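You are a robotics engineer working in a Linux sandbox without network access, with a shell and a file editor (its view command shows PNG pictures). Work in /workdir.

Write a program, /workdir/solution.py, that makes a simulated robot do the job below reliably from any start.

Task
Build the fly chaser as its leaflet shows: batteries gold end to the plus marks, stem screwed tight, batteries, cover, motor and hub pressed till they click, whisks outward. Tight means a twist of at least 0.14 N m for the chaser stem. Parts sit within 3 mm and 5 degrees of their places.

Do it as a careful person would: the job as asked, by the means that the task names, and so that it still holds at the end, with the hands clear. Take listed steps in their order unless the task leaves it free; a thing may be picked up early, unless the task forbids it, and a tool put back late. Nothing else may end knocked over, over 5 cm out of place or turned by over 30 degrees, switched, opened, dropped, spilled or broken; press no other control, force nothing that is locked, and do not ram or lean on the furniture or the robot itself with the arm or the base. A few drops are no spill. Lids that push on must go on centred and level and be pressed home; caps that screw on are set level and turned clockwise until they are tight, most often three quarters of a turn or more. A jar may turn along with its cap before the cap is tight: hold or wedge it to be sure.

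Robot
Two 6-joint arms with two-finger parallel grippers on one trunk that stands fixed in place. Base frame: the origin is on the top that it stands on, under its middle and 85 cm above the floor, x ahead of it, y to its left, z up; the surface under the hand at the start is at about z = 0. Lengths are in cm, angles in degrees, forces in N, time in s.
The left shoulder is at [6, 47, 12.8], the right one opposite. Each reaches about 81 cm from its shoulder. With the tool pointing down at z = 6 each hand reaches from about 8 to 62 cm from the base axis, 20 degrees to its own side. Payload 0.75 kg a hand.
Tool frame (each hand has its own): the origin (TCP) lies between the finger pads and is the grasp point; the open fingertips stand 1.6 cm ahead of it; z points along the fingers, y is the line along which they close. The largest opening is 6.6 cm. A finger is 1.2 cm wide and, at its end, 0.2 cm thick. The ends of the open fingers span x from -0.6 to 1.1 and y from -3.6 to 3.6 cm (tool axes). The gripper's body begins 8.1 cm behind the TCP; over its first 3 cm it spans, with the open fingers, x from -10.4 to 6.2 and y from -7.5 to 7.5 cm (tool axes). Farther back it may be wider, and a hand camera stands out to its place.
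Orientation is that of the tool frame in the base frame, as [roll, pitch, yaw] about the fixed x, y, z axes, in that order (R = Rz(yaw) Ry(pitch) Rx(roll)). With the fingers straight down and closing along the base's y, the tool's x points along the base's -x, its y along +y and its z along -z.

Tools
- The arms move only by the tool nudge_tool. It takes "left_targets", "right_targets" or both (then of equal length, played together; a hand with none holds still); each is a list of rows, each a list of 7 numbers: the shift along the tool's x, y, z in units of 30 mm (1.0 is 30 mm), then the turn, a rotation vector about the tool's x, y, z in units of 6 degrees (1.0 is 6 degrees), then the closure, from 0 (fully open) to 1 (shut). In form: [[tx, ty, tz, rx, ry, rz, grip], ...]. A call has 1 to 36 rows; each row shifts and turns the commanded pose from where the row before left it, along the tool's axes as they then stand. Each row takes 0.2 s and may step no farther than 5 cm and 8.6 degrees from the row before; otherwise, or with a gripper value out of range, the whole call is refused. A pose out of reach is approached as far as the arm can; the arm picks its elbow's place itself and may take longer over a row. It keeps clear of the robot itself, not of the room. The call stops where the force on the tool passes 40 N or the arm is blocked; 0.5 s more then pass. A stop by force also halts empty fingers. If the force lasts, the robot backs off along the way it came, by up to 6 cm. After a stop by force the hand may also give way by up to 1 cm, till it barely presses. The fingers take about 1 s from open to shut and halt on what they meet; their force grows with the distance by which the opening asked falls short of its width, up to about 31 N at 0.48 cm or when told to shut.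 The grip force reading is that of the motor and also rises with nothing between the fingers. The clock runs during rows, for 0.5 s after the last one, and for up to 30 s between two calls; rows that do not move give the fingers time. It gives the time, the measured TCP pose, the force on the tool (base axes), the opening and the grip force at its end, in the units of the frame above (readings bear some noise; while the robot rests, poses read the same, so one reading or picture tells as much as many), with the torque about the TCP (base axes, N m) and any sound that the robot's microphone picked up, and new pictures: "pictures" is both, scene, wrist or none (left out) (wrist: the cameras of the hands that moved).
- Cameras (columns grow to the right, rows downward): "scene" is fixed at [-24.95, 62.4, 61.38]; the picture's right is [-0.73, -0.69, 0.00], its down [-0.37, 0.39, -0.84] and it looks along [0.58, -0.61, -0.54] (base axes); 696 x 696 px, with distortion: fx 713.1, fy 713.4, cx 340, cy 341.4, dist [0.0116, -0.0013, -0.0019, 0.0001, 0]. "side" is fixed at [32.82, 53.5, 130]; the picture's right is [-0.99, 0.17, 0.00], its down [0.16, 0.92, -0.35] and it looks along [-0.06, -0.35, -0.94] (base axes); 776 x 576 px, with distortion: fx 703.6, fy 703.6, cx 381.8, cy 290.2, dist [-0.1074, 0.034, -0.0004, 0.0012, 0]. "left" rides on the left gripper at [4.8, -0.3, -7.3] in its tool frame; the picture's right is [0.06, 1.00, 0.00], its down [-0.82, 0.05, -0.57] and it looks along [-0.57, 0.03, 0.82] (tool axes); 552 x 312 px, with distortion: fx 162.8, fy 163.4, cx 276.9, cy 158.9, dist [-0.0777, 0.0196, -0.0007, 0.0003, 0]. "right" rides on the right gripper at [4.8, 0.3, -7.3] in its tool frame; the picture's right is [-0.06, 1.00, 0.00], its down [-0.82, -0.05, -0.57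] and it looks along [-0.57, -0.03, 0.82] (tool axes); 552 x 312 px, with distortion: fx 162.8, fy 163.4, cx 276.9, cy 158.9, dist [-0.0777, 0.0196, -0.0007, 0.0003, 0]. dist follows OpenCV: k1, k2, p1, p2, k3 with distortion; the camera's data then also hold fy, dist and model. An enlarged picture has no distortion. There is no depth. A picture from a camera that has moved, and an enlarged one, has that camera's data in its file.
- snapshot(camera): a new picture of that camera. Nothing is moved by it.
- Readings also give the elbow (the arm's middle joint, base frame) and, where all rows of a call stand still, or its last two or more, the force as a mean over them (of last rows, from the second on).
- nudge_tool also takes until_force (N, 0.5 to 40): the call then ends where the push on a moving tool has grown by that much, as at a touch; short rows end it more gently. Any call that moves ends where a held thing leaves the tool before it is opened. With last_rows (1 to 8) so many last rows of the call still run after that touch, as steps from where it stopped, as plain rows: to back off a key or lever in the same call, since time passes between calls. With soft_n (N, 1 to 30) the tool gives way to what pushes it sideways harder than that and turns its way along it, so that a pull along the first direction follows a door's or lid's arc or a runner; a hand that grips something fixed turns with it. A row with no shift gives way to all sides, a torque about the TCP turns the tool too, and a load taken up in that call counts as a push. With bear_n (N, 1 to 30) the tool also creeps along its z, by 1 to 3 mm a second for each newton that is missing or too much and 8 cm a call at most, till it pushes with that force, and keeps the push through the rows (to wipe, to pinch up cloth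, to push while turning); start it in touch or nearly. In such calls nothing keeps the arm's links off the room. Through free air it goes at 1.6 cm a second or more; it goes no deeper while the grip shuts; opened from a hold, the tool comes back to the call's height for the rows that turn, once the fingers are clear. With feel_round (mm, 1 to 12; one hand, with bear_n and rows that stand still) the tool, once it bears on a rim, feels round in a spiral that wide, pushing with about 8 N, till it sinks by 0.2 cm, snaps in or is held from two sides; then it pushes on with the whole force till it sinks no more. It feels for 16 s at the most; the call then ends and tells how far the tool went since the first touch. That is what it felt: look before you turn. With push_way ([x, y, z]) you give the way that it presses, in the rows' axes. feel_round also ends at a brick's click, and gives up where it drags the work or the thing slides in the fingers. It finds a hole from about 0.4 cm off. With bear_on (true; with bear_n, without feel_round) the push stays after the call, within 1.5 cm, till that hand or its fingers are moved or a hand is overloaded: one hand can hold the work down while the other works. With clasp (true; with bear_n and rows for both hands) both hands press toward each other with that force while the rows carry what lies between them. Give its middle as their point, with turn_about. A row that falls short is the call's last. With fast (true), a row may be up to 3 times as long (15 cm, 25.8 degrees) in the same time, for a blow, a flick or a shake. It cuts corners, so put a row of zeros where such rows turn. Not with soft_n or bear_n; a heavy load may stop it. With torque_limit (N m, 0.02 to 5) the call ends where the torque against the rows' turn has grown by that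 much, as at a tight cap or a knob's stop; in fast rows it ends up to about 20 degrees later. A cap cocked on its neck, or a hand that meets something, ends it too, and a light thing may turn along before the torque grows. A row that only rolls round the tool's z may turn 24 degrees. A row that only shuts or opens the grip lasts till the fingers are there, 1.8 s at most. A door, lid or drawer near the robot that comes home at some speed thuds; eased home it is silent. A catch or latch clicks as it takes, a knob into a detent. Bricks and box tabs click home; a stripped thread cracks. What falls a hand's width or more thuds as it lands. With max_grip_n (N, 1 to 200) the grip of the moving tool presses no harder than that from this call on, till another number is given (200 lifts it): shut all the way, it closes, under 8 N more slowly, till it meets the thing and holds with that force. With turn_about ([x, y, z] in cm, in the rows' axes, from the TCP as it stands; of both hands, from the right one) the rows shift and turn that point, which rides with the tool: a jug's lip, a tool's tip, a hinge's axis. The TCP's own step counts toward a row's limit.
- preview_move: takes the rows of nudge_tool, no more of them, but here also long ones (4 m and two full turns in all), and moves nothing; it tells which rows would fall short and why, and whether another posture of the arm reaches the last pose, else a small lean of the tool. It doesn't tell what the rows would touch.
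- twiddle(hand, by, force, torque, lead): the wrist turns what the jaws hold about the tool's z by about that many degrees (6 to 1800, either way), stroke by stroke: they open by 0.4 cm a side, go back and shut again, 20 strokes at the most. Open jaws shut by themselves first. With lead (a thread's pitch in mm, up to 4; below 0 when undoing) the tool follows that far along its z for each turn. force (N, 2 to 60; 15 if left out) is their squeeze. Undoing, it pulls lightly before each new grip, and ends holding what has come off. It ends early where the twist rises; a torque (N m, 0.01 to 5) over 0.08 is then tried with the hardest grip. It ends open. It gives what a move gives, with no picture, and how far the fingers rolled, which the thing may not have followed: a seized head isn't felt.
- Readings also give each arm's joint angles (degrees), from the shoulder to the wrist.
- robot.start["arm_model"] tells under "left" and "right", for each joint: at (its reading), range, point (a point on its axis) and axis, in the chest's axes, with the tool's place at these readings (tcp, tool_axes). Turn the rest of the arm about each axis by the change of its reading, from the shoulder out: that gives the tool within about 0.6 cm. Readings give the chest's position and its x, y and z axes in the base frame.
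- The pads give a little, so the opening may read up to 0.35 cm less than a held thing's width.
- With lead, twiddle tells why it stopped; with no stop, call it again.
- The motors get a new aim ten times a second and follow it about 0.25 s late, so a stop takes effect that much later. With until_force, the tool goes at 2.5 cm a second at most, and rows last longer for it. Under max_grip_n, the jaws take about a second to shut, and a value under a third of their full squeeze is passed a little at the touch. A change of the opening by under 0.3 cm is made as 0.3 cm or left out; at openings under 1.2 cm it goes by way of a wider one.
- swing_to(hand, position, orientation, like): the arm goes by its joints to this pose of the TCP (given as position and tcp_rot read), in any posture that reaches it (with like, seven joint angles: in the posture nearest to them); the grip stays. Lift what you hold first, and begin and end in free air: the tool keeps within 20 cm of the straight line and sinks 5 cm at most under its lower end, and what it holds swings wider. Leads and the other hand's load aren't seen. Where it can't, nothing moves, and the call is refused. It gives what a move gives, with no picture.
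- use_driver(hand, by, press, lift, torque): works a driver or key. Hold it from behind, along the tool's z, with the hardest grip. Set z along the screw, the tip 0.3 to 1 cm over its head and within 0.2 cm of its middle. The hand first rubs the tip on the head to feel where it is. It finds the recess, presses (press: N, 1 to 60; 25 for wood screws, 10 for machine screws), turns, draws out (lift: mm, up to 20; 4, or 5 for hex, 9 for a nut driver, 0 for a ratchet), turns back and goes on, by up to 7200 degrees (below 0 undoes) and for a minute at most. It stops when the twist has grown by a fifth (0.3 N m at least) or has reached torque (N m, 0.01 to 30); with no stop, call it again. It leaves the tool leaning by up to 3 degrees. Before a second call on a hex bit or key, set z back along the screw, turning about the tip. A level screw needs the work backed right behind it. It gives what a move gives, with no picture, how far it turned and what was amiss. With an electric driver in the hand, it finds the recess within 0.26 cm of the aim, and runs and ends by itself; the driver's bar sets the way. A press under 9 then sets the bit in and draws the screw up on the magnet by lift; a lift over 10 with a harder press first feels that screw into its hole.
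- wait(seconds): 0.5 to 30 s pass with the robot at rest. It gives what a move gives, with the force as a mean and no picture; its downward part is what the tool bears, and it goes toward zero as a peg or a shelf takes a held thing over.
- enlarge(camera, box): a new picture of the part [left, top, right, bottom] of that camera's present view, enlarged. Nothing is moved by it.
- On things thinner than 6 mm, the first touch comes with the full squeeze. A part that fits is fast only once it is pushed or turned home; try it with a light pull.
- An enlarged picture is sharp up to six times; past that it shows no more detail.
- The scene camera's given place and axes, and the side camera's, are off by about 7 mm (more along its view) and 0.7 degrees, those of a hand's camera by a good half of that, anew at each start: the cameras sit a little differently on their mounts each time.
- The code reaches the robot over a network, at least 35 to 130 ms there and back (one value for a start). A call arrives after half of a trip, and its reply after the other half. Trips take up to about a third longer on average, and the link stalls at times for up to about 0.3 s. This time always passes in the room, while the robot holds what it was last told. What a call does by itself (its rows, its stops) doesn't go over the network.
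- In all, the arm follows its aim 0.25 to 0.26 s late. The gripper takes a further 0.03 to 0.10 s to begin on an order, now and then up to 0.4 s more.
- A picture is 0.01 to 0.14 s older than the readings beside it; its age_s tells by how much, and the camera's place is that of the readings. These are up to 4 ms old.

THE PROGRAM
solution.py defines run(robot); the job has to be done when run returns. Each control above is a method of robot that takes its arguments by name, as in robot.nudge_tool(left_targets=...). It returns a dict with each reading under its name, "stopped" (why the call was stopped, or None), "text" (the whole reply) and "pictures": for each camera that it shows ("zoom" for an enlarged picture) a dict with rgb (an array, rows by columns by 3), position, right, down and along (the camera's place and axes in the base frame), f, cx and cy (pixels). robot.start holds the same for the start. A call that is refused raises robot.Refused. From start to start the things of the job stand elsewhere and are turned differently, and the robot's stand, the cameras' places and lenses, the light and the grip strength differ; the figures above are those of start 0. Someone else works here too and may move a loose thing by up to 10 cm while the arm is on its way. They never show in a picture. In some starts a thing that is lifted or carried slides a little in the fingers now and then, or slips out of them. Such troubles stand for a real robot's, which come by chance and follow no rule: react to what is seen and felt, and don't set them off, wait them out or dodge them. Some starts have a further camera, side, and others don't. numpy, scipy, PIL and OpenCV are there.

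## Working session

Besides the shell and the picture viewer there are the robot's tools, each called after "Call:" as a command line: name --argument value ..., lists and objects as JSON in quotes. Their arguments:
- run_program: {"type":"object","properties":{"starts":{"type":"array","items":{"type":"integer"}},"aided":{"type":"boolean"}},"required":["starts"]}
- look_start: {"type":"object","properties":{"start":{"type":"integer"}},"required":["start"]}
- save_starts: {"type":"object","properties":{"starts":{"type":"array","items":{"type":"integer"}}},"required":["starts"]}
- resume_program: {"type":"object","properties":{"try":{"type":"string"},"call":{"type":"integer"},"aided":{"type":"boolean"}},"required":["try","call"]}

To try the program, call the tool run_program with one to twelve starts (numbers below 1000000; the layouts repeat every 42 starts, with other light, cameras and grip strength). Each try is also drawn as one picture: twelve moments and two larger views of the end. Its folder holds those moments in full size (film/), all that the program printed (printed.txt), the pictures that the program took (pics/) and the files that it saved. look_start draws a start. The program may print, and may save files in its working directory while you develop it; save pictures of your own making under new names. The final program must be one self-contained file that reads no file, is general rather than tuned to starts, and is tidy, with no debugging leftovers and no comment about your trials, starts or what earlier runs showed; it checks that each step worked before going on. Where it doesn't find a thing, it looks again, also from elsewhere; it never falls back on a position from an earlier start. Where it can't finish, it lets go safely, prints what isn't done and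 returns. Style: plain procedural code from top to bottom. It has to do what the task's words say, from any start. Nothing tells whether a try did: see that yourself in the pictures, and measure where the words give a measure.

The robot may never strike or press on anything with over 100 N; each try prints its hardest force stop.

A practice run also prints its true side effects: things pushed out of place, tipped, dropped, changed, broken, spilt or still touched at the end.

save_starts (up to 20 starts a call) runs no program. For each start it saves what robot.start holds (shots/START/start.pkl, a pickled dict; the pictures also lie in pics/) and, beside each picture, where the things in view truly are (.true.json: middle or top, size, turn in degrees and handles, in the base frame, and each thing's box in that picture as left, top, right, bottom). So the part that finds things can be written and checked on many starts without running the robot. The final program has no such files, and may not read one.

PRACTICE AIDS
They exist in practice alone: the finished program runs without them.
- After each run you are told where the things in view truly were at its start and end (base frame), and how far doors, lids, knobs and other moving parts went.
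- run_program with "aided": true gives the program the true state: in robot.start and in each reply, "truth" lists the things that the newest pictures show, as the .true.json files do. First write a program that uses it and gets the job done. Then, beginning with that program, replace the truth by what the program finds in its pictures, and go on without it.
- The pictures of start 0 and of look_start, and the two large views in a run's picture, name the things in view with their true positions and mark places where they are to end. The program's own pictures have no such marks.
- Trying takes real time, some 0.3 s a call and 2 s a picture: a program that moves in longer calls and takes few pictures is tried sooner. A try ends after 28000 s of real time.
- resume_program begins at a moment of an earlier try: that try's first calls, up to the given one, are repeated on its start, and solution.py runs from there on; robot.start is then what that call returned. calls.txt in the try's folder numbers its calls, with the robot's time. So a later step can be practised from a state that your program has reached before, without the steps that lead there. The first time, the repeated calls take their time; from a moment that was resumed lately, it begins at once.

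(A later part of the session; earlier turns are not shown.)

```bash
cd /workdir; cat src/c_fit.py src/f_look.py
```

```text
# ---------------------------------------------------------------------------
# Fitting the shapes to the edges in pictures
# ---------------------------------------------------------------------------

def project(view, points):
    """Pixels and depths of world points in a view."""
    c = apply(inv(view['T']), points)
    depth = c[..., 2]
    return c[..., :2] / np.maximum(depth, 0.3)[..., None] * view['f'] + view['c'], depth


def rays(view, pixels):
    """World directions through pixels, scaled to a depth of 1."""
    d = (np.asarray(pixels, float) - view['c']) / view['f']
    return np.concatenate([d, np.ones_like(d[..., :1])], -1) @ view['T'][:3, :3].T


def in_picture(view, pixels, margin=0):
    height, width = view['rgb'].shape[:2]
    return ((pixels > margin) & (pixels < [width - 1 - margin, height - 1 - margin])).all(-1)


def likeness(rgb, paint):
    """How well colours suit a paint, from 0 to 1."""
    r, g, b = np.moveaxis(rgb.astype(np.float32), -1, 0)
    top = np.maximum(np.maximum(r, g), b)
    scale = top + 12
    vivid = (top - np.minimum(np.minimum(r, g), b)) / scale
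    if paint == TEAL:
        return ramp((np.minimum(g, b) - r) / scale, 0.08, 0.24) * ramp(abs(g - b) / scale, 0.36, 0.22) * ramp(top, 18, 40)
    if paint == RED:
        return ramp((r - g - 1.5 * np.maximum(g - b, 0)) / scale, 0.12, 0.34) * ramp((b - g) / scale, 0.17, 0.08)
    if paint == PINK:
        return ramp((r - g) / scale, 0.1, 0.26) * ramp((b - g) / scale, 0.02, 0.11) * ramp(top, 25, 55)
    if paint == BLUE:
        return ramp((b - np.maximum(r, g)) / scale, 0.1, 0.3)
    if paint == GOLD:
        return ramp((g - b) / scale, 0.2, 0.42) * ramp((r - g) / scale, -0.05, 0.05) * ramp(top, 25, 60)
    if paint == BLACK:
        return ramp(top, 125, 65) * ramp(vivid * scale, 55, 25)
    if paint == WHITE:
        return ramp(top, 45, 120) * ramp(vivid, 0.42, 0.22)
    if paint == WOOD:
        return ramp((r - b) / scale, 0.1, 0.24) * ramp((g - b) / scale, 0.04, 0.12) * ramp((r - g) / scale, 0.0, 0.07)
    if paint == GREEN:
        return ramp((g - np.maximum(r, b)) / scale, 0.1, 0.25)
    if paint == HOLE:
        return ramp(top, 190, 110)
    return np.full(top.shape, 0.6, np.float32)


def cast(shape, T, origin, directions):
    """Where rays first meet a shape: their depths and the solids that they meet."""
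    origin = apply(inv(T), origin)
    directions = (directions @ T[:3, :3]).astype(np.float32)
    depth = np.full(len(directions), np.inf)
    solid = np.full(len(directions), -1)
    facing = np.zeros((len(directions), 3))
    to_balls = shape['balls'][:, :3] - origin
    along = unit(directions) @ to_balls.T
    near = norm(to_balls) ** 2 - along ** 2 < shape['balls'][:, 3] ** 2
    for k in np.flatnonzero(near.any(0)):
        rows, planes = np.flatnonzero(near[:, k]), shape['planes'][k]
        slope = directions[rows] @ planes[:, :3].T + np.float32(1e-9)
        t = (-planes[:, 3] - planes[:, :3] @ origin).astype(np.float32) / slope
        enter = np.where(slope < 0, t, -np.inf)
        face = enter.argmax(1)
        enter = enter[np.arange(len(rows)), face]
        hit = (enter < np.where(slope > 0, t, np.inf).min(1)) & (enter > 0) & (enter < depth[rows])
        depth[rows[hit]], solid[rows[hit]], facing[rows[hit]] = enter[hit], k, planes[face[hit], :3]
    return depth, solid, facing @ T[:3, :3].T


def cast_all(bodies, origin, directions):
    """Depth, paint and surface normal of what rays meet first among the bodies."""
    depth = np.full(len(directions), np.inf)
    paint = np.full(len(directions), NOTHING)
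    facing = np.zeros((len(directions), 3))
    for body in bodies:
        d, solid, n = cast(body['shape'], body['T'], origin, directions)
        hit = d < depth
        depth[hit], paint[hit], facing[hit] = d[hit], body['shape']['paint'][solid[hit]], n[hit]
    return depth, paint, facing


def outline(view, body, bodies, count):
    """Points on a body's visible edges, with the paints on both sides of them."""
    shape, T, eye = body['shape'], body['T'], view['T'][:3, 3]
    ends = shape['points'][shape['edges']]
    front = np.einsum('ijk,ik->ij', shape['sides'], apply(inv(T), eye) - ends[:, 0]) > 0
    edge = np.flatnonzero((front[:, 0] != front[:, 1]) | (front.all(1) & shape['sharp']))
    depth = project(view, apply(T, ends[edge]))[1]
    too_near = np.clip((2 - depth) / np.maximum(depth[:, ::-1] - depth, 0.001), 0, 1)
    ends[edge] += too_near[..., None] * (ends[edge, ::-1] - ends[edge])
    px, depth = project(view, apply(T, ends[edge]))
    size = np.array(view['rgb'].shape[1::-1])
    length = norm(np.diff(np.clip(px, 0, size), axis=1)[:, 0]).clip(0, 1e4) * (depth.min(1) > 1)
    full = norm(px[:, 1] - px[:, 0]).clip(0, 4000) * (length > 0)
    spacing = max(length.sum() / count, 2.5)
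    marks = np.arange(spacing / 2, full.sum(), spacing)
    which = np.searchsorted(np.cumsum(full), marks)
    part = (np.cumsum(full)[which] - marks) / full[which]
    edge, across = edge[which], unit(px[which, 1] - px[which, 0]) @ [[0, 1], [-1, 0]]
    local = ends[edge, 0] + part[:, None] * (ends[edge, 1] - ends[edge, 0])
    px, depth = project(view, apply(T, local))
    keep = in_picture(view, px, 4)
    across, local, px, depth = (a[keep] for a in (across, local, px, depth))
    looks = rays(view, np.concatenate([px, px - 2 * across, px + 2 * across]))
    d, paint, facing = (np.split(a, 3) for a in cast_all(bodies, eye, looks))
    same = paint[1] == paint[2]
    with np.errstate(invalid='ignore'):
        crease = (np.sum(facing[1] * facing[2], 1) < 0.6) | (abs(d[1] - d[2]) > 0.8)
    keep = (d[0] > depth - 0.04) & (~same | (crease & (paint[1] != NOTHING) & (paint[1] != BLACK)))
    keep &= (paint[1] != HIDDEN) & (paint[2] != HIDDEN)
    return dict(local=local[keep], px=px[keep], across=across[keep], paints=np.column_stack(paint[1:])[keep],
                crease=same[keep], spacing=spacing)


def edge_scores(view, line, reach):
    """Adds to an outline where, and how clearly, fitting edges lie across it."""
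    steps = np.arange(-reach - 4, reach + 5)
    grid = line['px'][:, None] + steps[None, :, None] * line['across'][:, None]
    along = (line['across'] @ [[0, 1], [-1, 0]])[:, None]
    colour = sum(cv2.remap(view['rgb'], (grid + k * along).astype(np.float32), None, cv2.INTER_LINEAR,
                           borderMode=cv2.BORDER_REPLICATE) for k in (-1, 0, 1)) / 3
    change = norm(colour[:, 2:] - colour[:, :-2])
    before, here, after = change[:, 2:-4], change[:, 3:-3], change[:, 4:-2]
    sides = (colour[:, 1:-7] + colour[:, 2:-6]) / 2, (colour[:, 6:-2] + colour[:, 7:-1]) / 2
    score = (here > before) * (here >= after) * here ** 2 / (here ** 2 + (6 + 0.05 * norm(colour[:, 4:-4])) ** 2)
    for k in (0, 1):
        own, other = line['paints'][:, k], line['paints'][:, 1 - k]
        for paint in np.unique(own[own != NOTHING]):
            rows = own == paint
            score[rows] *= 0.03 + 0.97 * likeness(sides[k][rows], paint)
            rows &= (other != paint) & (other != HOLE)
            score[rows] *= 1 - (0.85 if paint in PLAIN else 0.3) * likeness(sides[1 - k][rows], paint)
    score[line['crease']] *= 0.5
    line['score'] = score
    line['offset'] = steps[4:-4] + np.clip(0.5 * (after - before) / (2 * here - before - after + 1e-6), -0.5, 0.5)


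def pull(view, body, line, blur):
    """How far each outline point is from the picture's edge, and how sure that is."""
    world = apply(body['T'], line['local'])
    px, depth = project(view, world)
    off = line['offset'] - np.sum((px - line['px']) * line['across'], 1)[:, None]
    weight = line['score'] * np.exp(-0.5 * (off / blur) ** 2)
    weight *= weight / (weight.max(1, keepdims=True) + 1e-9)
    total = weight.sum(1)
    slope = np.column_stack([line['across'] * view['f'], -np.sum(line['across'] * (px - view['c']), 1)])
    slope = slope / np.maximum(depth, 1)[:, None] @ view['T'][:3, :3].T
    return (weight * off).sum(1) / (total + 1e-9), total / (total + 0.25), slope, world


def spread(shift_cm, turn_deg, R=np.eye(3)):
    """The information matrix of a pose that is known to so many cm and degrees along the axes of R."""
    both = np.kron(np.eye(2), R)
    return both @ np.diag(np.r_[np.ones(3) * shift_cm, np.ones(3) * turn_deg] ** -2.0) @ both.T


def fit(views, bodies, reach=12, rigs=(), count=260):
    """Moves the bodies that have an 'info', and the rigs that carry the views, till edges and shapes agree.

    Bodies with 'used' take part, the others only hide things.  Each used body gets a 'match' from 0 to 1, and as
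    'proof' the length of its outline that shows better than by chance.  A round body is kept from spinning."""
    used = [b for b in bodies if b.get('used', 'info' in b)]
    free = [b for b in bodies if 'info' in b] + list(rigs)
    slot = {id(node): slice(6 * k, 6 * k + 6) for k, node in enumerate(free)}
    priors = [node.get('prior', node['T']) for node in free]
    mounts = [inv(v['rig']['T']) @ v['T'] if id(v.get('rig')) in slot else None for v in views]
    lines, H = [], np.zeros((6 * len(free),) * 2)
    for width in [w for w in (reach, reach // 2) if w > 7] + [6, 4]:
        lines = [(v, b, outline(v, b, bodies + v.get('hiders', []), count)) for v in views for b in used]
        lines = [entry for entry in lines if len(entry[2]['px']) > 3]
        for view, body, line in lines:
            edge_scores(view, line, width)
        for blur in np.geomspace(width / 2, max(width / 6, 0.9), 5 if free else 0):
            H, push = np.zeros((6 * len(free),) * 2), np.zeros(6 * len(free))
            for view, body, line in lines:
                error, weight, slope, world = pull(view, body, line, blur)
                J = np.zeros((len(error), len(push)))
                for node, sign in ((body, 1), (view.get('rig'), -1)):
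                    if id(node) in slot:
                        J[:, slot[id(node)]] = sign * np.c_[slope, np.radians(np.cross(world - node['T'][:3, 3], slope))]
                weight = weight / (0.6 * blur) ** 2 / np.sqrt(max(weight.sum() / 12, 1))
                H += J.T @ (J * weight[:, None])
                push += J.T @ (error * weight)
            for node, prior in zip(free, priors):
                spin = np.r_[0, 0, 0, node['T'][:3, :3] @ node['shape']['spin']] if 'shape' in node else np.zeros(6)
                H[slot[id(node)], slot[id(node)]] += node['info'] + 1000 * np.outer(spin, spin)
                push[slot[id(node)]] += node['info'] @ gap(node['T'], prior)
            step = np.linalg.solve(H, push)
            for node in free:
                node['T'] = moved(node['T'], step[slot[id(node)]])
            for view, mount in zip(views, mounts):
                if mount is not None:
                    view['T'] = view['rig']['T'] @ mount
    for body in used:
        own = [(line, pull(view, body, line, 1.2)[1]) for view, shown, line in lines if shown is body]
        body['seen'] = sum(len(sure) for _, sure in own)
        body['proof'] = sum((sure - np.where(line['crease'], 0.13, 0.33)).sum() * line['spacing'] for line, sure in own)
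        body['match'] = sum(sure.sum() for _, sure in own) / max(body['seen'], 1) / 0.8
    for node in free:
        node['cov'] = inv(H)[slot[id(node)], slot[id(node)]]
    return lines


def sight_map(view, bodies):
    """Which pixels are not covered by the fingers or by these bodies."""
    height, width = view['rgb'].shape[:2]
    grid = np.mgrid[2:width:5, 2:height:5].T
    depth = cast_all(bodies + view.get('hiders', []), view['T'][:3, 3], rays(view, grid.reshape(-1, 2)))[0]
    free = cv2.erode(np.isinf(depth).reshape(grid.shape[:2]).astype(np.uint8), np.ones((3, 3)))
    return np.pad(cv2.resize(free, (width - 2, height - 2), interpolation=cv2.INTER_NEAREST), 1)


def nearness_maps(view, radius):
    """For each pixel, whether each paint, and an edge of each of 8 directions, is near."""
    if radius not in view['maps']:
        dx, dy = (cv2.Sobel(view['rgb'], cv2.CV_32F, *d, scale=0.25) for d in ((1, 0), (0, 1)))
        xx, xy, yy = (dx * dx).sum(2), (dx * dy).sum(2), (dy * dy).sum(2)
        power = np.hypot(xx - yy, 2 * xy)
        strength = power / (power + (7 + 0.05 * norm(view['rgb'])) ** 2)
        bins = np.arctan2(2 * xy, xx - yy) * 4 / np.pi
        layers = [likeness(view['rgb'], paint) for paint in range(PAINTS)]
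        layers += [strength * (abs((bins - k + 4) % 8 - 4) < 0.8) for k in range(8)]
        disc = cv2.getStructuringElement(cv2.MORPH_ELLIPSE, (2 * radius + 1,) * 2)
        layers = np.array([cv2.blur(cv2.dilate((255 * layer).astype(np.uint8), disc), (radius | 1,) * 2) for layer in layers])
        layers[[NOTHING, HIDDEN, STEEL, HOLE]] = 255
        view['maps'][radius] = layers
    return view['maps'][radius]


def disc_of(radius, step, plane=(X, Y)):
    grid = np.mgrid[-radius:radius + step / 2:step, -radius:radius + step / 2:step].reshape(2, -1).T
    return grid[norm(grid) <= radius + step / 2] @ np.array(plane)


def search(views, shape, poses, shifts, slack=0.35):
    """Tries a shape at these poses, each with all the shifts.  Returns the best score and shifted pose for each."""
    found = []
    for T in poses:
        body, total, count = dict(shape=shape, T=T), np.zeros(len(shifts)), np.full(len(shifts), 10.0)
        for view in views:
            line = outline(view, body, [body], 60)
            if len(line['px']) < 5:
                continue
            points = apply(inv(view['T']) @ T, line['local']).astype(np.float32)
            maps = nearness_maps(view, 2 ** int(np.clip(np.log2(slack * view['f'] / np.median(points[:, 2])) + 0.5, 0, 4)))
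            x, y, z = points.T[:, :, None] + (shifts @ view['T'][:3, :3]).T[:, None].astype(np.float32)
            _, height, width = maps.shape
            zoom = np.float32(view['f']) / np.maximum(z, 1)
            cell = (y * zoom + np.float32(view['c'][1] + 0.5)).clip(0, height - 1).astype(np.int32) * width
            cell += (x * zoom + np.float32(view['c'][0] + 0.5)).clip(0, width - 1).astype(np.int32)
            bins = PAINTS + np.rint(np.arctan2(*line['across'].T[::-1]) * 8 / np.pi).astype(int) % 8
            edge, left, right = (maps.take(cell + (layer * height * width)[:, None]) for layer in (bins, *line['paints'].T))
            shown = view['open'].take(cell)
            total += ((edge * shown).astype(np.float32) * left * right).sum(0) / 255 ** 3
            count += 0.25 * len(cell) + 0.75 * shown.sum(0)
        best = np.argmax(total / count)
        found.append((total[best] / count[best], shift(shifts[best]) @ T))
    return found


# ---------------------------------------------------------------------------
# Taking pictures with the hands' cameras
# ---------------------------------------------------------------------------

def hand_shape(hand):
    """The fingers and the body of a gripper, as they hide things from the other hand's camera."""
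    solids = finger_solids(opening(hand), HIDDEN) + [(HIDDEN, box(2.8, 7.6, (-11, -7.8))), (HIDDEN, lathe([(3.5, -11), (3.5, -22)], n=8))]
    return dict(shape=make_shape(solids), T=tool(hand))


def picture(hand, middle=None, half_width=None):
    """An enlarged picture about a pixel of the hand's camera, or its whole view."""
    if state['stirred']:
        call('wait', seconds=0.5)
    size = np.array(state['robot'].start['pictures'][hand]['rgb'].shape[1::-1])
    half = size / 2 if half_width is None else np.clip(half_width, size[0] / 12, size[0] / 2) * size / size[0]
    middle = np.clip(size / 2 if middle is None else middle, half, size - half)
    frame = np.r_[middle - half, middle + half].round().astype(int).tolist()
    shot = listen(state['robot'].enlarge(camera=hand, box=frame))['pictures']['zoom']
    view = dict(hand=hand, joints=read_joints(hand), f=shot['f'], c=np.array([shot['cx'], shot['cy']]),
                rgb=cv2.GaussianBlur(shot['rgb'].astype(np.float32), (0, 0), 0.7), maps={},
                hiders=[dict(shape=make_shape(finger_solids(opening(hand), HIDDEN))), hand_shape(OTHER[hand])])
    return dict(place_view(view), open=sight_map(view, []))


def place_view(view):
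    """Puts a view where the calibration says that it was taken from."""
    arm = state[view['hand']]
    T = tool_at(view['hand'], view['joints'] + arm['offsets'])
    view['T'], view['hiders'][0]['T'] = T @ arm['mount'], T
    return view


def lens(hand, T):
    shot = state['robot'].start['pictures'][hand]
    return dict(T=T @ state[hand]['mount'], f=shot['f'], c=np.array([shot['cx'], shot['cy']]), rgb=shot['rgb'])


def close_up(hand, points, slack):
    """A picture that is filled by these points and some cm about them."""
    camera = lens(hand, tool(hand))
    px, depth = project(camera, points)
    low, high = px.min(0), px.max(0)
    half = (high - low) / 2 + slack * camera['f'] / max(depth.mean(), 3)
    return picture(hand, (low + high) / 2, max(half[0], half[1] * camera['rgb'].shape[1] / camera['rgb'].shape[0]))


def corners_of(body):
    return apply(body['T'], body['shape']['points'])


def viewpoints(hand, point, distances, steepness, count=900):
    """Postures from which the camera sees a point past the fingers, and the directions that it looks in."""
    random, mount = state['random'], state[hand]['mount']
    dip, bearing = np.radians(random.uniform(*steepness, count)), random.uniform(0, 2 * np.pi, count)
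    looks = np.column_stack([np.cos(dip) * np.cos(bearing), np.cos(dip) * np.sin(bearing), -np.sin(dip)])
    ahead = unit(np.column_stack([random.uniform(-0.35, 0.35, count), random.uniform(-0.52, -0.36, count), np.ones(count)]))
    ahead = ahead @ mount[:3, :3].T
    R = frames(random.normal(size=(count, 3)), looks) @ np.swapaxes(frames(X, ahead), 1, 2)
    T = np.zeros((count, 4, 4)) + np.eye(4)
    T[:, :3, :3], T[:, :3, 3] = R, point - random.uniform(*distances, count)[:, None] * looks - R @ mount[:3, 3]
    postures = joints_for(hand, T, posture(hand))
    keep = np.flatnonzero((joint_room(postures) > 6) & (abs(postures[:, 3]) < 110) & (postures[:, 2] < 140))
    keep = keep[room_at(hand, postures[keep], obstacles(hand)) > 3.2]
    return postures[keep], looks[keep]


def effort(hand, postures):
    return norm((postures - posture(hand)) * [1, 1, 1, 0.6, 0.6, 0.4])


def share_in_sight(hand, joints, points, bodies):
    """The share of the points that the hand's camera would see from a posture."""
    T, other = tool_at(hand, joints), arm_body(OTHER[hand])['balls'][FINGERS + 14:]
    camera = lens(hand, T)
    eye, fingers = camera['T'][:3, 3], dict(shape=make_shape(finger_solids(opening(hand), HIDDEN)), T=T)
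    passing = cdist(np.linspace(eye, points.mean(0), 12), other[:, :3]) - other[:, 3]
    clear = (cast_all(bodies + [fingers, hand_shape(OTHER[hand])], eye, points - eye)[0] > 0.97) & in_picture(camera, project(camera, points)[0], 6)
    return clear.mean() * (passing.min() > 0.5)


def look_at(hand, points, bodies, earlier=(), distances=(14, 22), steepness=(45, 85), slack=2.0, across=None, most_hidden=0.35):
    """Takes a close-up of points from where these bodies do not hide them, and from another side than in earlier views."""
    middle = points.mean(0)
    for farther in (0, 8, 16):
        postures, looks = viewpoints(hand, middle, np.add(distances, farther), steepness)
        cost = effort(hand, postures)
        for view in earlier:
            cost += 6 * np.maximum(45 - angle(looks, middle - view['T'][:3, 3]), 0)
        if across is not None:
            cost += 150 * abs(looks @ across)
        best = np.argsort(cost)[:20]
        hidden = np.array([1 - share_in_sight(hand, joints, points, bodies) for joints in postures[best]])
        if len(best) and hidden.min() < most_hidden:
            travel(hand, postures[best[np.argmin(cost[best] + 400 * hidden)]])
            return close_up(hand, points, slack)
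    raise NoWay(f'the {hand} camera finds no free view')


# ---------------------------------------------------------------------------
# Calibration: the cameras' seats from the fingers, the joints' offsets from sightings of things that lie still
# ---------------------------------------------------------------------------

def find_mount(hand):
    """Fits the camera's seat to the open fingers; where they do not stand out, the wrist turns to another background."""
    fingers, best = dict(shape=make_shape(finger_solids(FULL_OPENING, BLACK)), T=np.eye(4), used=True), 0.4
    for wrist in ((0, 0, 0), (0, -20, 40), (0, -20, -40), (20, -30, 90)):
        with suppress(NoWay):
            travel(hand, HOME[hand] + np.r_[0, 0, 0, wrist])
        shot = picture(hand, (277, 159), 125)
        for guess in sorted(product((0, -0.7, 0.7), repeat=3), key=norm):
            rig = dict(T=shift(guess) @ MOUNTS[hand], info=spread(0.3, 0.4))
            view = dict(shot, rig=rig, T=rig['T'], hiders=[])
            for reach in (30, 16, 8):
                fit([view], [fingers], reach, [rig])
            if fingers['match'] > best:
                best, state[hand]['mount'], state[hand]['seat'] = fingers['match'], rig['T'], rig['T']
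                note('mount', hand, fingers['match'], gap(MOUNTS[hand], rig['T']))  # debug
            if best > 0.82:
                return


def sighting(view, body, doubt):
    """Where the camera was with respect to a body, if the body shows well within so many cm of its place."""
    shown, view = dict(shape=body['shape'], T=body['T'], used=True), dict(view)
    if doubt > 0.6:
        poses = [moved(body['T'], np.r_[0, 0, 0, 0, 0, k * doubt]) for k in (-1, 0, 1)]
        shown['T'] = max(search([view], body['shape'], poses, disc_of(doubt, 0.3)), key=lambda found: found[0])[1]
    view['rig'] = rig = dict(T=view['T'], info=spread(3, 6))
    for reach in (16, 7):
        fit([view], [shown], reach, [rig])
    if shown['match'] < 0.42 or shown['seen'] < 60:
        return []
    root = np.linalg.cholesky(inv(rig['cov'] + inv(spread(0.04, 0.08)))).T
    return [dict(hand=view['hand'], joints=view['joints'], body=body, camera=inv(shown['T']) @ view['T'], root=root)]


def lever(arm):
    """Turns a small move of a rigid thing about one point into the same move about a point that lies so far from it."""
    return np.block([[np.eye(3), np.radians(np.cross(np.eye(3), arm).T)], [np.zeros((3, 3)), np.eye(3)]])


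def solve_offsets(sightings, marks):
    """Finds the offsets, mounts and poses of the marks that explain the sightings best.  Returns each sighting's misfit."""
    doubts = np.r_[[0.7, 0.5, 0.5, 2.5, 2.5, 2.5, 0.015, 0.015, 0.03, 0.3, 0.3, 0.3] * 2, [6] * 6 * len(marks)]
    for softness in (1000, 100, 30, 10, 5, 4, 4, 4):
        x = np.concatenate([np.r_[state[hand]['offsets'], gap(np.eye(4), state[hand]['mount'] @ inv(state[hand]['seat']))]
                            for hand in HANDS] + [np.zeros(6)] * len(marks))
        rows, errors, misfits = [np.diag(1 / doubts)], [x / doubts], []
        for s in sightings:
            arm, J = state[s['hand']], np.zeros((6, len(x)))
            T = tool_at(s['hand'], s['joints'] + arm['offsets'])
            camera = T @ arm['mount']
            i, j = 12 * HANDS.index(s['hand']), 24 + 6 * [mark is s['body'] for mark in marks].index(True)
            J[:, i:i + 6] = jacobian(s['hand'], s['joints'] + arm['offsets'], arm['mount'][:3, 3])
            J[:, i + 6:i + 12] = lever((camera - T)[:3, 3]) @ np.kron(np.eye(2), T[:3, :3])
            J[:, j:j + 6] = -lever((camera - s['body']['T'])[:3, 3])
            error = s['root'] @ gap(s['body']['T'] @ s['camera'], camera)
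            weight = (1 + (norm(error) / softness) ** 2) ** -0.5
            rows, errors, misfits = rows + [weight * s['root'] @ J], errors + [weight * error], misfits + [norm(error)]
        for k, mark in enumerate(marks):
            if mark['name'] == 'board':
                rows.append(np.eye(len(x))[26 + 6 * k:29 + 6 * k] / 0.05)
                errors.append(np.r_[mark['T'][2, 3], rotvec(mark['T'])[:2]] / 0.05)
        step = -np.linalg.lstsq(np.vstack(rows), np.concatenate(errors), rcond=None)[0]
        for hand, part in zip(HANDS, step[:24].reshape(2, 12)):
            state[hand]['offsets'] = state[hand]['offsets'] + part[:6]
            state[hand]['mount'] = moved(np.eye(4), part[6:]) @ state[hand]['mount']
        for mark, part in zip(marks, step[24:].reshape(-1, 6)):
            mark['T'] = moved(mark['T'], part)
    return np.array(misfits)
```

```bash
cd /workdir; cat src/g_find.py src/h_room.py
```

```text
# ---------------------------------------------------------------------------
# Finding things in the pictures
# ---------------------------------------------------------------------------

UPRIGHT, UPSIDE_DOWN, ON_LEFT, ON_RIGHT, ON_END = (0, 0, 0), (180, 0, 0), (90, 0, 0), (-90, 0, 0), (0, -90, 0)
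# For each part: the paint to look for and about how many square cm of it show, the step between the yaws that are
# tried, and the ways that it may lie, each with the span of yaws that look different.  The likely ways come first.
PARTS = dict(
    base=dict(paint=TEAL, area=110, step=10, likely=1, rests=[(UPRIGHT, 360)]),
    battery=dict(paint=BLUE, area=7, step=20, likely=1, rests=[(UPRIGHT, 360), (ON_END, 1), ((0, 90, 0), 1)]),
    cover=dict(paint=WHITE, area=50, step=12, likely=1, rests=[(UPRIGHT, 180), (ON_LEFT, 360), (ON_END, 360), (UPSIDE_DOWN, 180)]),
    stem=dict(paint=None, step=7.5, likely=1, rests=[(UPRIGHT, 1), (ON_LEFT, 360)]),
    motor=dict(paint=TEAL, area=18, step=20, likely=1, rests=[(ON_LEFT, 360), (UPRIGHT, 1)]),
    hub=dict(paint=RED, area=12, step=15, likely=3, rests=[(UPRIGHT, 180), (ON_LEFT, 360), (UPSIDE_DOWN, 180), (ON_END, 360)]),
    whisk=dict(paint=PINK, area=30, step=8, likely=4, rests=[((0, 5, 0), 360), (ON_LEFT, 360), (ON_RIGHT, 360), (UPSIDE_DOWN, 360)]))
CELL = 0.5
GROUND = np.moveaxis(np.mgrid[7:58:CELL, -42:60:CELL, 1.8:2], 0, -1)[:, :, 0]


def named(name):
    return [body for body in state['things'] if body['name'] == name]


def middle_of(body):
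    corners = body['shape']['points']
    return apply(body['T'], (corners.min(0) + corners.max(0)) / 2)


def lies_over(name, points, margin=0.0):
    return np.any([(abs(apply(inv(body['T']), points)[..., :2]) < body['shape']['bounds'][0, 1, :2] - margin).all(-1)
                   for body in named(name)], 0)


def resting(name, rest, yaw, point):
    """The pose of a part that lies at a point."""
    body = make_body(name, turn(yaw * Z) @ turn(rest))
    level = BOARD_Z * lies_over('board', point) + DECK_Z * lies_over('base', point, 0.5) * (name != 'base')
    return shift(*(point - middle_of(body))[:2], level - corners_of(body)[:, 2].min()) @ body['T']


def at_pixels(image, view, points):
    """What an image of the view's size holds where these points show, and 0 outside."""
    px, depth = project(view, points)
    inside = in_picture(view, px) & (depth > 1)
    px = np.where(inside[..., None], px, 0).round().astype(int)
    return image[px[..., 1], px[..., 0]] * inside


def solid_things(*left_out):
    return [body for body in things_but(*left_out) if body['name'] not in ('table', 'board', 'zone', 'unknown')]


def surroundings(*left_out):
    """The shapes and poses of the things that may hide others."""
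    return [dict(shape=body['shape'], T=body['T']) for body in things_but(*left_out) if body['name'] not in ('table', 'zone', 'unknown', 'trunk')]


def unexplained(views, *left_out):
    """Copies of views in which the known things are covered up."""
    return [dict(view, open=sight_map(view, solid_things(*left_out))) for view in views]


def paint_map(views, paint):
    """How much of a paint shows at each place of the table."""
    total, weight = np.zeros(GROUND.shape[:2]), np.full(GROUND.shape[:2], 0.05)
    for view in views:
        sight = at_pixels(view['open'], view, GROUND) * unit(view['T'][:3, 3] - GROUND)[..., 2] ** 3
        total += sight * at_pixels(nearness_maps(view, 4)[paint], view, GROUND) / 255
        weight += sight
    return total / weight


def patches(views, paint, area):
    """The middles of the patches of a paint, first those whose area is nearest to this; white stands out only on the board."""
    amount, cells, middles = paint_map(views, paint) * ((paint != WHITE) | lies_over('board', GROUND, 1.5)), [], []
    for level in (0.35, 0.6, 0.8):
        count, labels = cv2.connectedComponents(cv2.morphologyEx((amount > level).astype(np.uint8), cv2.MORPH_CLOSE, np.ones((3, 3))))
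        cells += [GROUND[labels == k] for k in range(1, count)]
    for c in sorted((c for c in cells if len(c) * CELL ** 2 > area / 12), key=lambda c: abs(np.log(len(c) * CELL ** 2 / area))):
        middle = (c.min(0) + c.max(0)) / 2
        middles += [middle] * all(norm(middle - other) > 1.5 for other in middles)
    return middles[:8]


def best_views(views, points, count):
    """The views that show these points best, from different sides."""
    toward = np.array([view['T'][:3, 3] for view in views]) - np.mean(points, 0)
    worth = np.array([at_pixels(view['open'], view, points).mean() ** 2 * min(view['f'] / far, 14)
                      for view, far in zip(views, norm(toward))]) * unit(toward)[:, 2]
    chosen = []
    while len(chosen) < count and worth.max() > 0.2:
        chosen.append(views[worth.argmax()])
        worth *= (0.3 + 0.7 * ramp(angle(toward, toward[worth.argmax()]), 0, 30)) * (worth < worth.max())
    return chosen


def guesses(views, name, point, radius, rests):
    """The best scores and poses of a part near a point: for each way of lying, two that point differently."""
    part, found = PARTS[name], []
    near = best_views(views, point + disc_of(radius, radius / 2), 2 if part['paint'] in PLAIN else 4)
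    for rest, span in rests:
        poses = [resting(name, rest, yaw, point) for yaw in np.arange(0, span, part['step'])]
        tried = sorted(search(near, SHAPES[name], poses, disc_of(radius, 0.45)), key=lambda guess: -guess[0])
        found += tried[:1] + [guess for guess in tried if norm(gap(guess[1], tried[0][1])[3:]) > 70][:1]
    return found


def refine(views, body, reach, doubt=(0.8, 10, np.eye(3)), stands_for=None):
    """Fits a body to views, among the other things; returns how well it matches."""
    trial = dict(shape=body['shape'], T=body['T'], info=spread(*doubt))
    lines = fit(views, [trial] + surroundings(body, stands_for), reach, count=160)
    if DRAW[0] and reach != 10 or DRAW[0] > 1: dump(views, lines)  # debug
    body.update({key: trial[key] for key in ('T', 'match', 'seen', 'proof', 'cov')})
    return body['match'] if body['seen'] > 25 else 0.0


def skin_of(body):
    return apply(body['T'], body['shape']['skin'][:, :3])


def sunk(body):
    """How deep a body reaches into the board or the table."""
    corners = corners_of(body)
    return (BOARD_Z * lies_over('board', corners, 0.5) - corners[:, 2]).max()


def merit(body):
    """How much speaks for a fitted pose."""
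    return body['proof'] - 0.6 * abs(body['proof']) * ramp(sunk(body), 0.5, 1.2)


def fitted(views, name, found, stands_for=None):
    """The best guesses that match once they are fitted, and lie on the table and not within other things."""
    found = sorted(found, key=lambda guess: -guess[0])[:6]
    bodies = [make_body(name, T) for score, T in found if score > max(0.6 * found[0][0], 0.08)]
    bodies = [body for body in bodies if refine(best_views(views, skin_of(body), 4), body, 10, stands_for=stands_for) > 0.38]
    return [body for body in bodies if corners_of(body)[:, 2].min() < 5.5 and sunk(body) < 1.3
            and clearance(carried(body['T'], body['shape']['skin']), solid_things(stands_for)).min() > -1.2
            and clearance(np.r_[middle_of(body), 0], named('zone')) > 0]


def find_near(views, name, point, radius, rests, stands_for=None):
    """The pose of a part near a point that most of the views' edges speak for."""
    bodies = fitted(views, name, guesses(views, name, point, radius, rests), stands_for)
    return max(bodies, key=lambda body: merit(body) * (1 + 0.1 * body['T'][2, 2]), default=None)


def candidates(views, name, any_way=False):
    """Yields the places on the table where a part may lie, the likeliest first."""
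    part = PARTS[name]
    views = unexplained(views, *(named('base') if part['paint'] != TEAL else []))
    rests, weak = part['rests'][:None if any_way else part['likely']], []
    for point in patches(views, part['paint'], part['area']) if part['paint'] else ():
        body = find_near(views, name, point, 4, rests)
        if body is not None and body['match'] > 0.55:
            yield body
        elif body is not None:
            weak.append(body)
    places = GROUND[8::18, 8::18].reshape(-1, 3)
    if part['paint'] in PLAIN:
        painted = GROUND[paint_map(views, part['paint']) > 0.35]
        places = places[(cdist(places, painted) < 6.4).any(1) & any_way]
    weak += fitted(views, name, [guess for point in places for guess in guesses(views, name, point, 6.4, rests)])
    yield from sorted(weak, key=lambda body: -body['match'])


# ---------------------------------------------------------------------------
# Getting to know the table: survey, calibration and the things that stand about
# ---------------------------------------------------------------------------

# Places of the tool for the survey: x, y toward the hand's own side, z, and how far it leans forward.
SURVEY = dict(left=[(18, 33, 25, 0), (33, 36, 27, 15), (25, 28, 31, 50), (35, 15, 26, 15), (18, 10, 25, 0)],
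              right=[(18, 20, 25, 0), (33, 22, 27, 15), (25, 8, 31, 50), (35, 3, 26, 15), (18, -1, 25, 0)])


def zone(x, y, z, T=np.eye(4), name='zone'):
    """A box that the arms keep out of."""
    return dict(name=name, shape=make_shape([(HIDDEN, box(x, y, z))]), T=T)


def wide_views(hand):
    """Two pictures that cover what the camera sees above the fingers."""
    return [picture(hand, (column, 0), 150) for column in (150, 402)]


def survey():
    """Pictures of the whole table by the empty hands; after trouble they are taken from other places."""
    views = []
    for hand in [hand for hand in HANDS if state[hand]['held'] is None]:
        park(OTHER[hand])
        grip(hand, FULL_OPENING)
        for x, y, z, tilt in SURVEY[hand]:
            T = pose(rot(-tilt * Y) @ DOWN, (x, y * np.sign(SHOULDER[hand][1]), z))
            T = moved(T, min(state['doubt'], 3) * state['random'].uniform(-1, 1, 6) * [1, 1.5, 0, 2, 2, 10])
            postures = joints_for(hand, np.array([shift(-0.5 * up, 0, up) @ T for up in (0, 4, 8, 12)]))
            postures = postures[joint_room(postures) > 3]
            for joints in postures[room_at(hand, postures, obstacles(hand)) > 3][:1]:
                with suppress(NoWay):
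                    travel(hand, joints)
                    views += wide_views(hand)
    if not views:
        raise Trouble('there is no room to look from')
    return views


def circle_base(base):
    """Close-ups of the base from postures that differ as much as they can."""
    views, weights = [], [2, 2, 2, 1, 1, 0.7]
    for hand in HANDS[::-1]:
        park(OTHER[hand])
        used = [posture(hand)]
        for _ in range(6):
            postures = viewpoints(hand, middle_of(base), (21, 33), (40, 90))[0]
            novelty = cdist(postures * weights, np.array(used) * weights).min(1)
            for k in np.argsort(0.15 * effort(hand, postures) - np.minimum(novelty, 90))[:1]:
                used.append(postures[k])
                travel(hand, postures[k])
                views += [close_up(hand, corners_of(base), 3.5), picture(hand)]
    return views[::2], views[1::2]


def slid_pose(views, body, radius, yaws):
    """The likeliest pose of a big thing that may be slid within a radius, and turned by these yaws."""
    poses = [moved(body['T'], np.r_[0, 0, 0, yaw * Z]) for yaw in yaws]
    return max(search(views, body['shape'], poses, disc_of(radius, 0.7), 0.8), key=lambda guess: guess[0])[1]


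def find_furniture(views, name, point, radius, yaws):
    """Looks for a big thing that stands level on the table near a point."""
    body = make_body(name, shift(*point[:2], 0))
    views = best_views(views, skin_of(body), 6)
    body['T'] = slid_pose(views, body, radius, yaws)
    return body if refine(views, body, 14, ((2, 2, 0.1), (0.3, 0.3, 4))) > 0.3 else None


def calibrate(views):
    """Finds the joints' offsets, the base and the board.  Returns all the views that were used."""
    bases = [base for view in views for base in islice(candidates([view], 'base'), 1)]
    if not bases:
        raise Trouble('the base is not in sight')
    base = max(bases, key=lambda body: body['proof'])
    close, wide = circle_base(base)
    sightings = [s for view in close for s in sighting(view, base, 6)]
    if min(sum(s['hand'] == hand for s in sightings) for hand in HANDS) < 4:
        raise Trouble('the base did not show in enough pictures')
    solve_offsets(sightings, [base])
    for view in views + close + wide:
        place_view(view)
    wood = cv2.blur(paint_map(views, WOOD), (int(62 / CELL), int(23 / CELL)), borderType=cv2.BORDER_CONSTANT)
    board = find_furniture(views, 'board', GROUND.reshape(-1, 3)[wood.argmax()], 4, range(-6, 7, 2))
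    if board is None:
        raise Trouble('the board is not in sight')
    sightings = [s for view in close for s in sighting(view, base, 0)] + [s for view in wide + views for s in sighting(view, board, 1)]
    misfits = solve_offsets(sightings, [base, board])
    note('cal',len(sightings),misfits.round(0),state['left']['offsets'],state['right']['offsets'])  # debug
    if min(sum(s['hand'] == hand and s['body'] is base and m < 8 for s, m in zip(sightings, misfits)) for hand in HANDS) < 4:
        raise Trouble('the sightings of the base do not agree')
    state['things'] += [board, base]
    return [place_view(view) for view in views + wide]


def furnish(views):
    """Adds what stands behind the board, and keeps the arms high beyond its ends and where nothing was made out."""
    board = named('board')[0]['T']
    things = [zone((-13, 3), (43, 90), (0, 11), board), zone((3, 50), (51, 90), (0, 30), board),
              zone((8, 18), (-80, -38), (0, 4), board), zone((18, 40), (-80, -33), (0, 19), board)]
    for name, x, y, radius, yaw, unseen in (('leaflet', 26, -10, 8, 9, ((13, 40), (-35, 14), (0, 27))),
                                            ('scale', 27, 22, 10, 20, ((13, 45), (10, 35), (0, 21))),
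                                            ('printer', 26, 41, 5, 6, ((9, 40), (33, 51), (0, 11)))):
        body = find_furniture(views, name, apply(board, (x, y, 0)), radius, np.linspace(-yaw, yaw, 7))
        things.append(zone(*unseen, board) if body is None else body)
    return things
```

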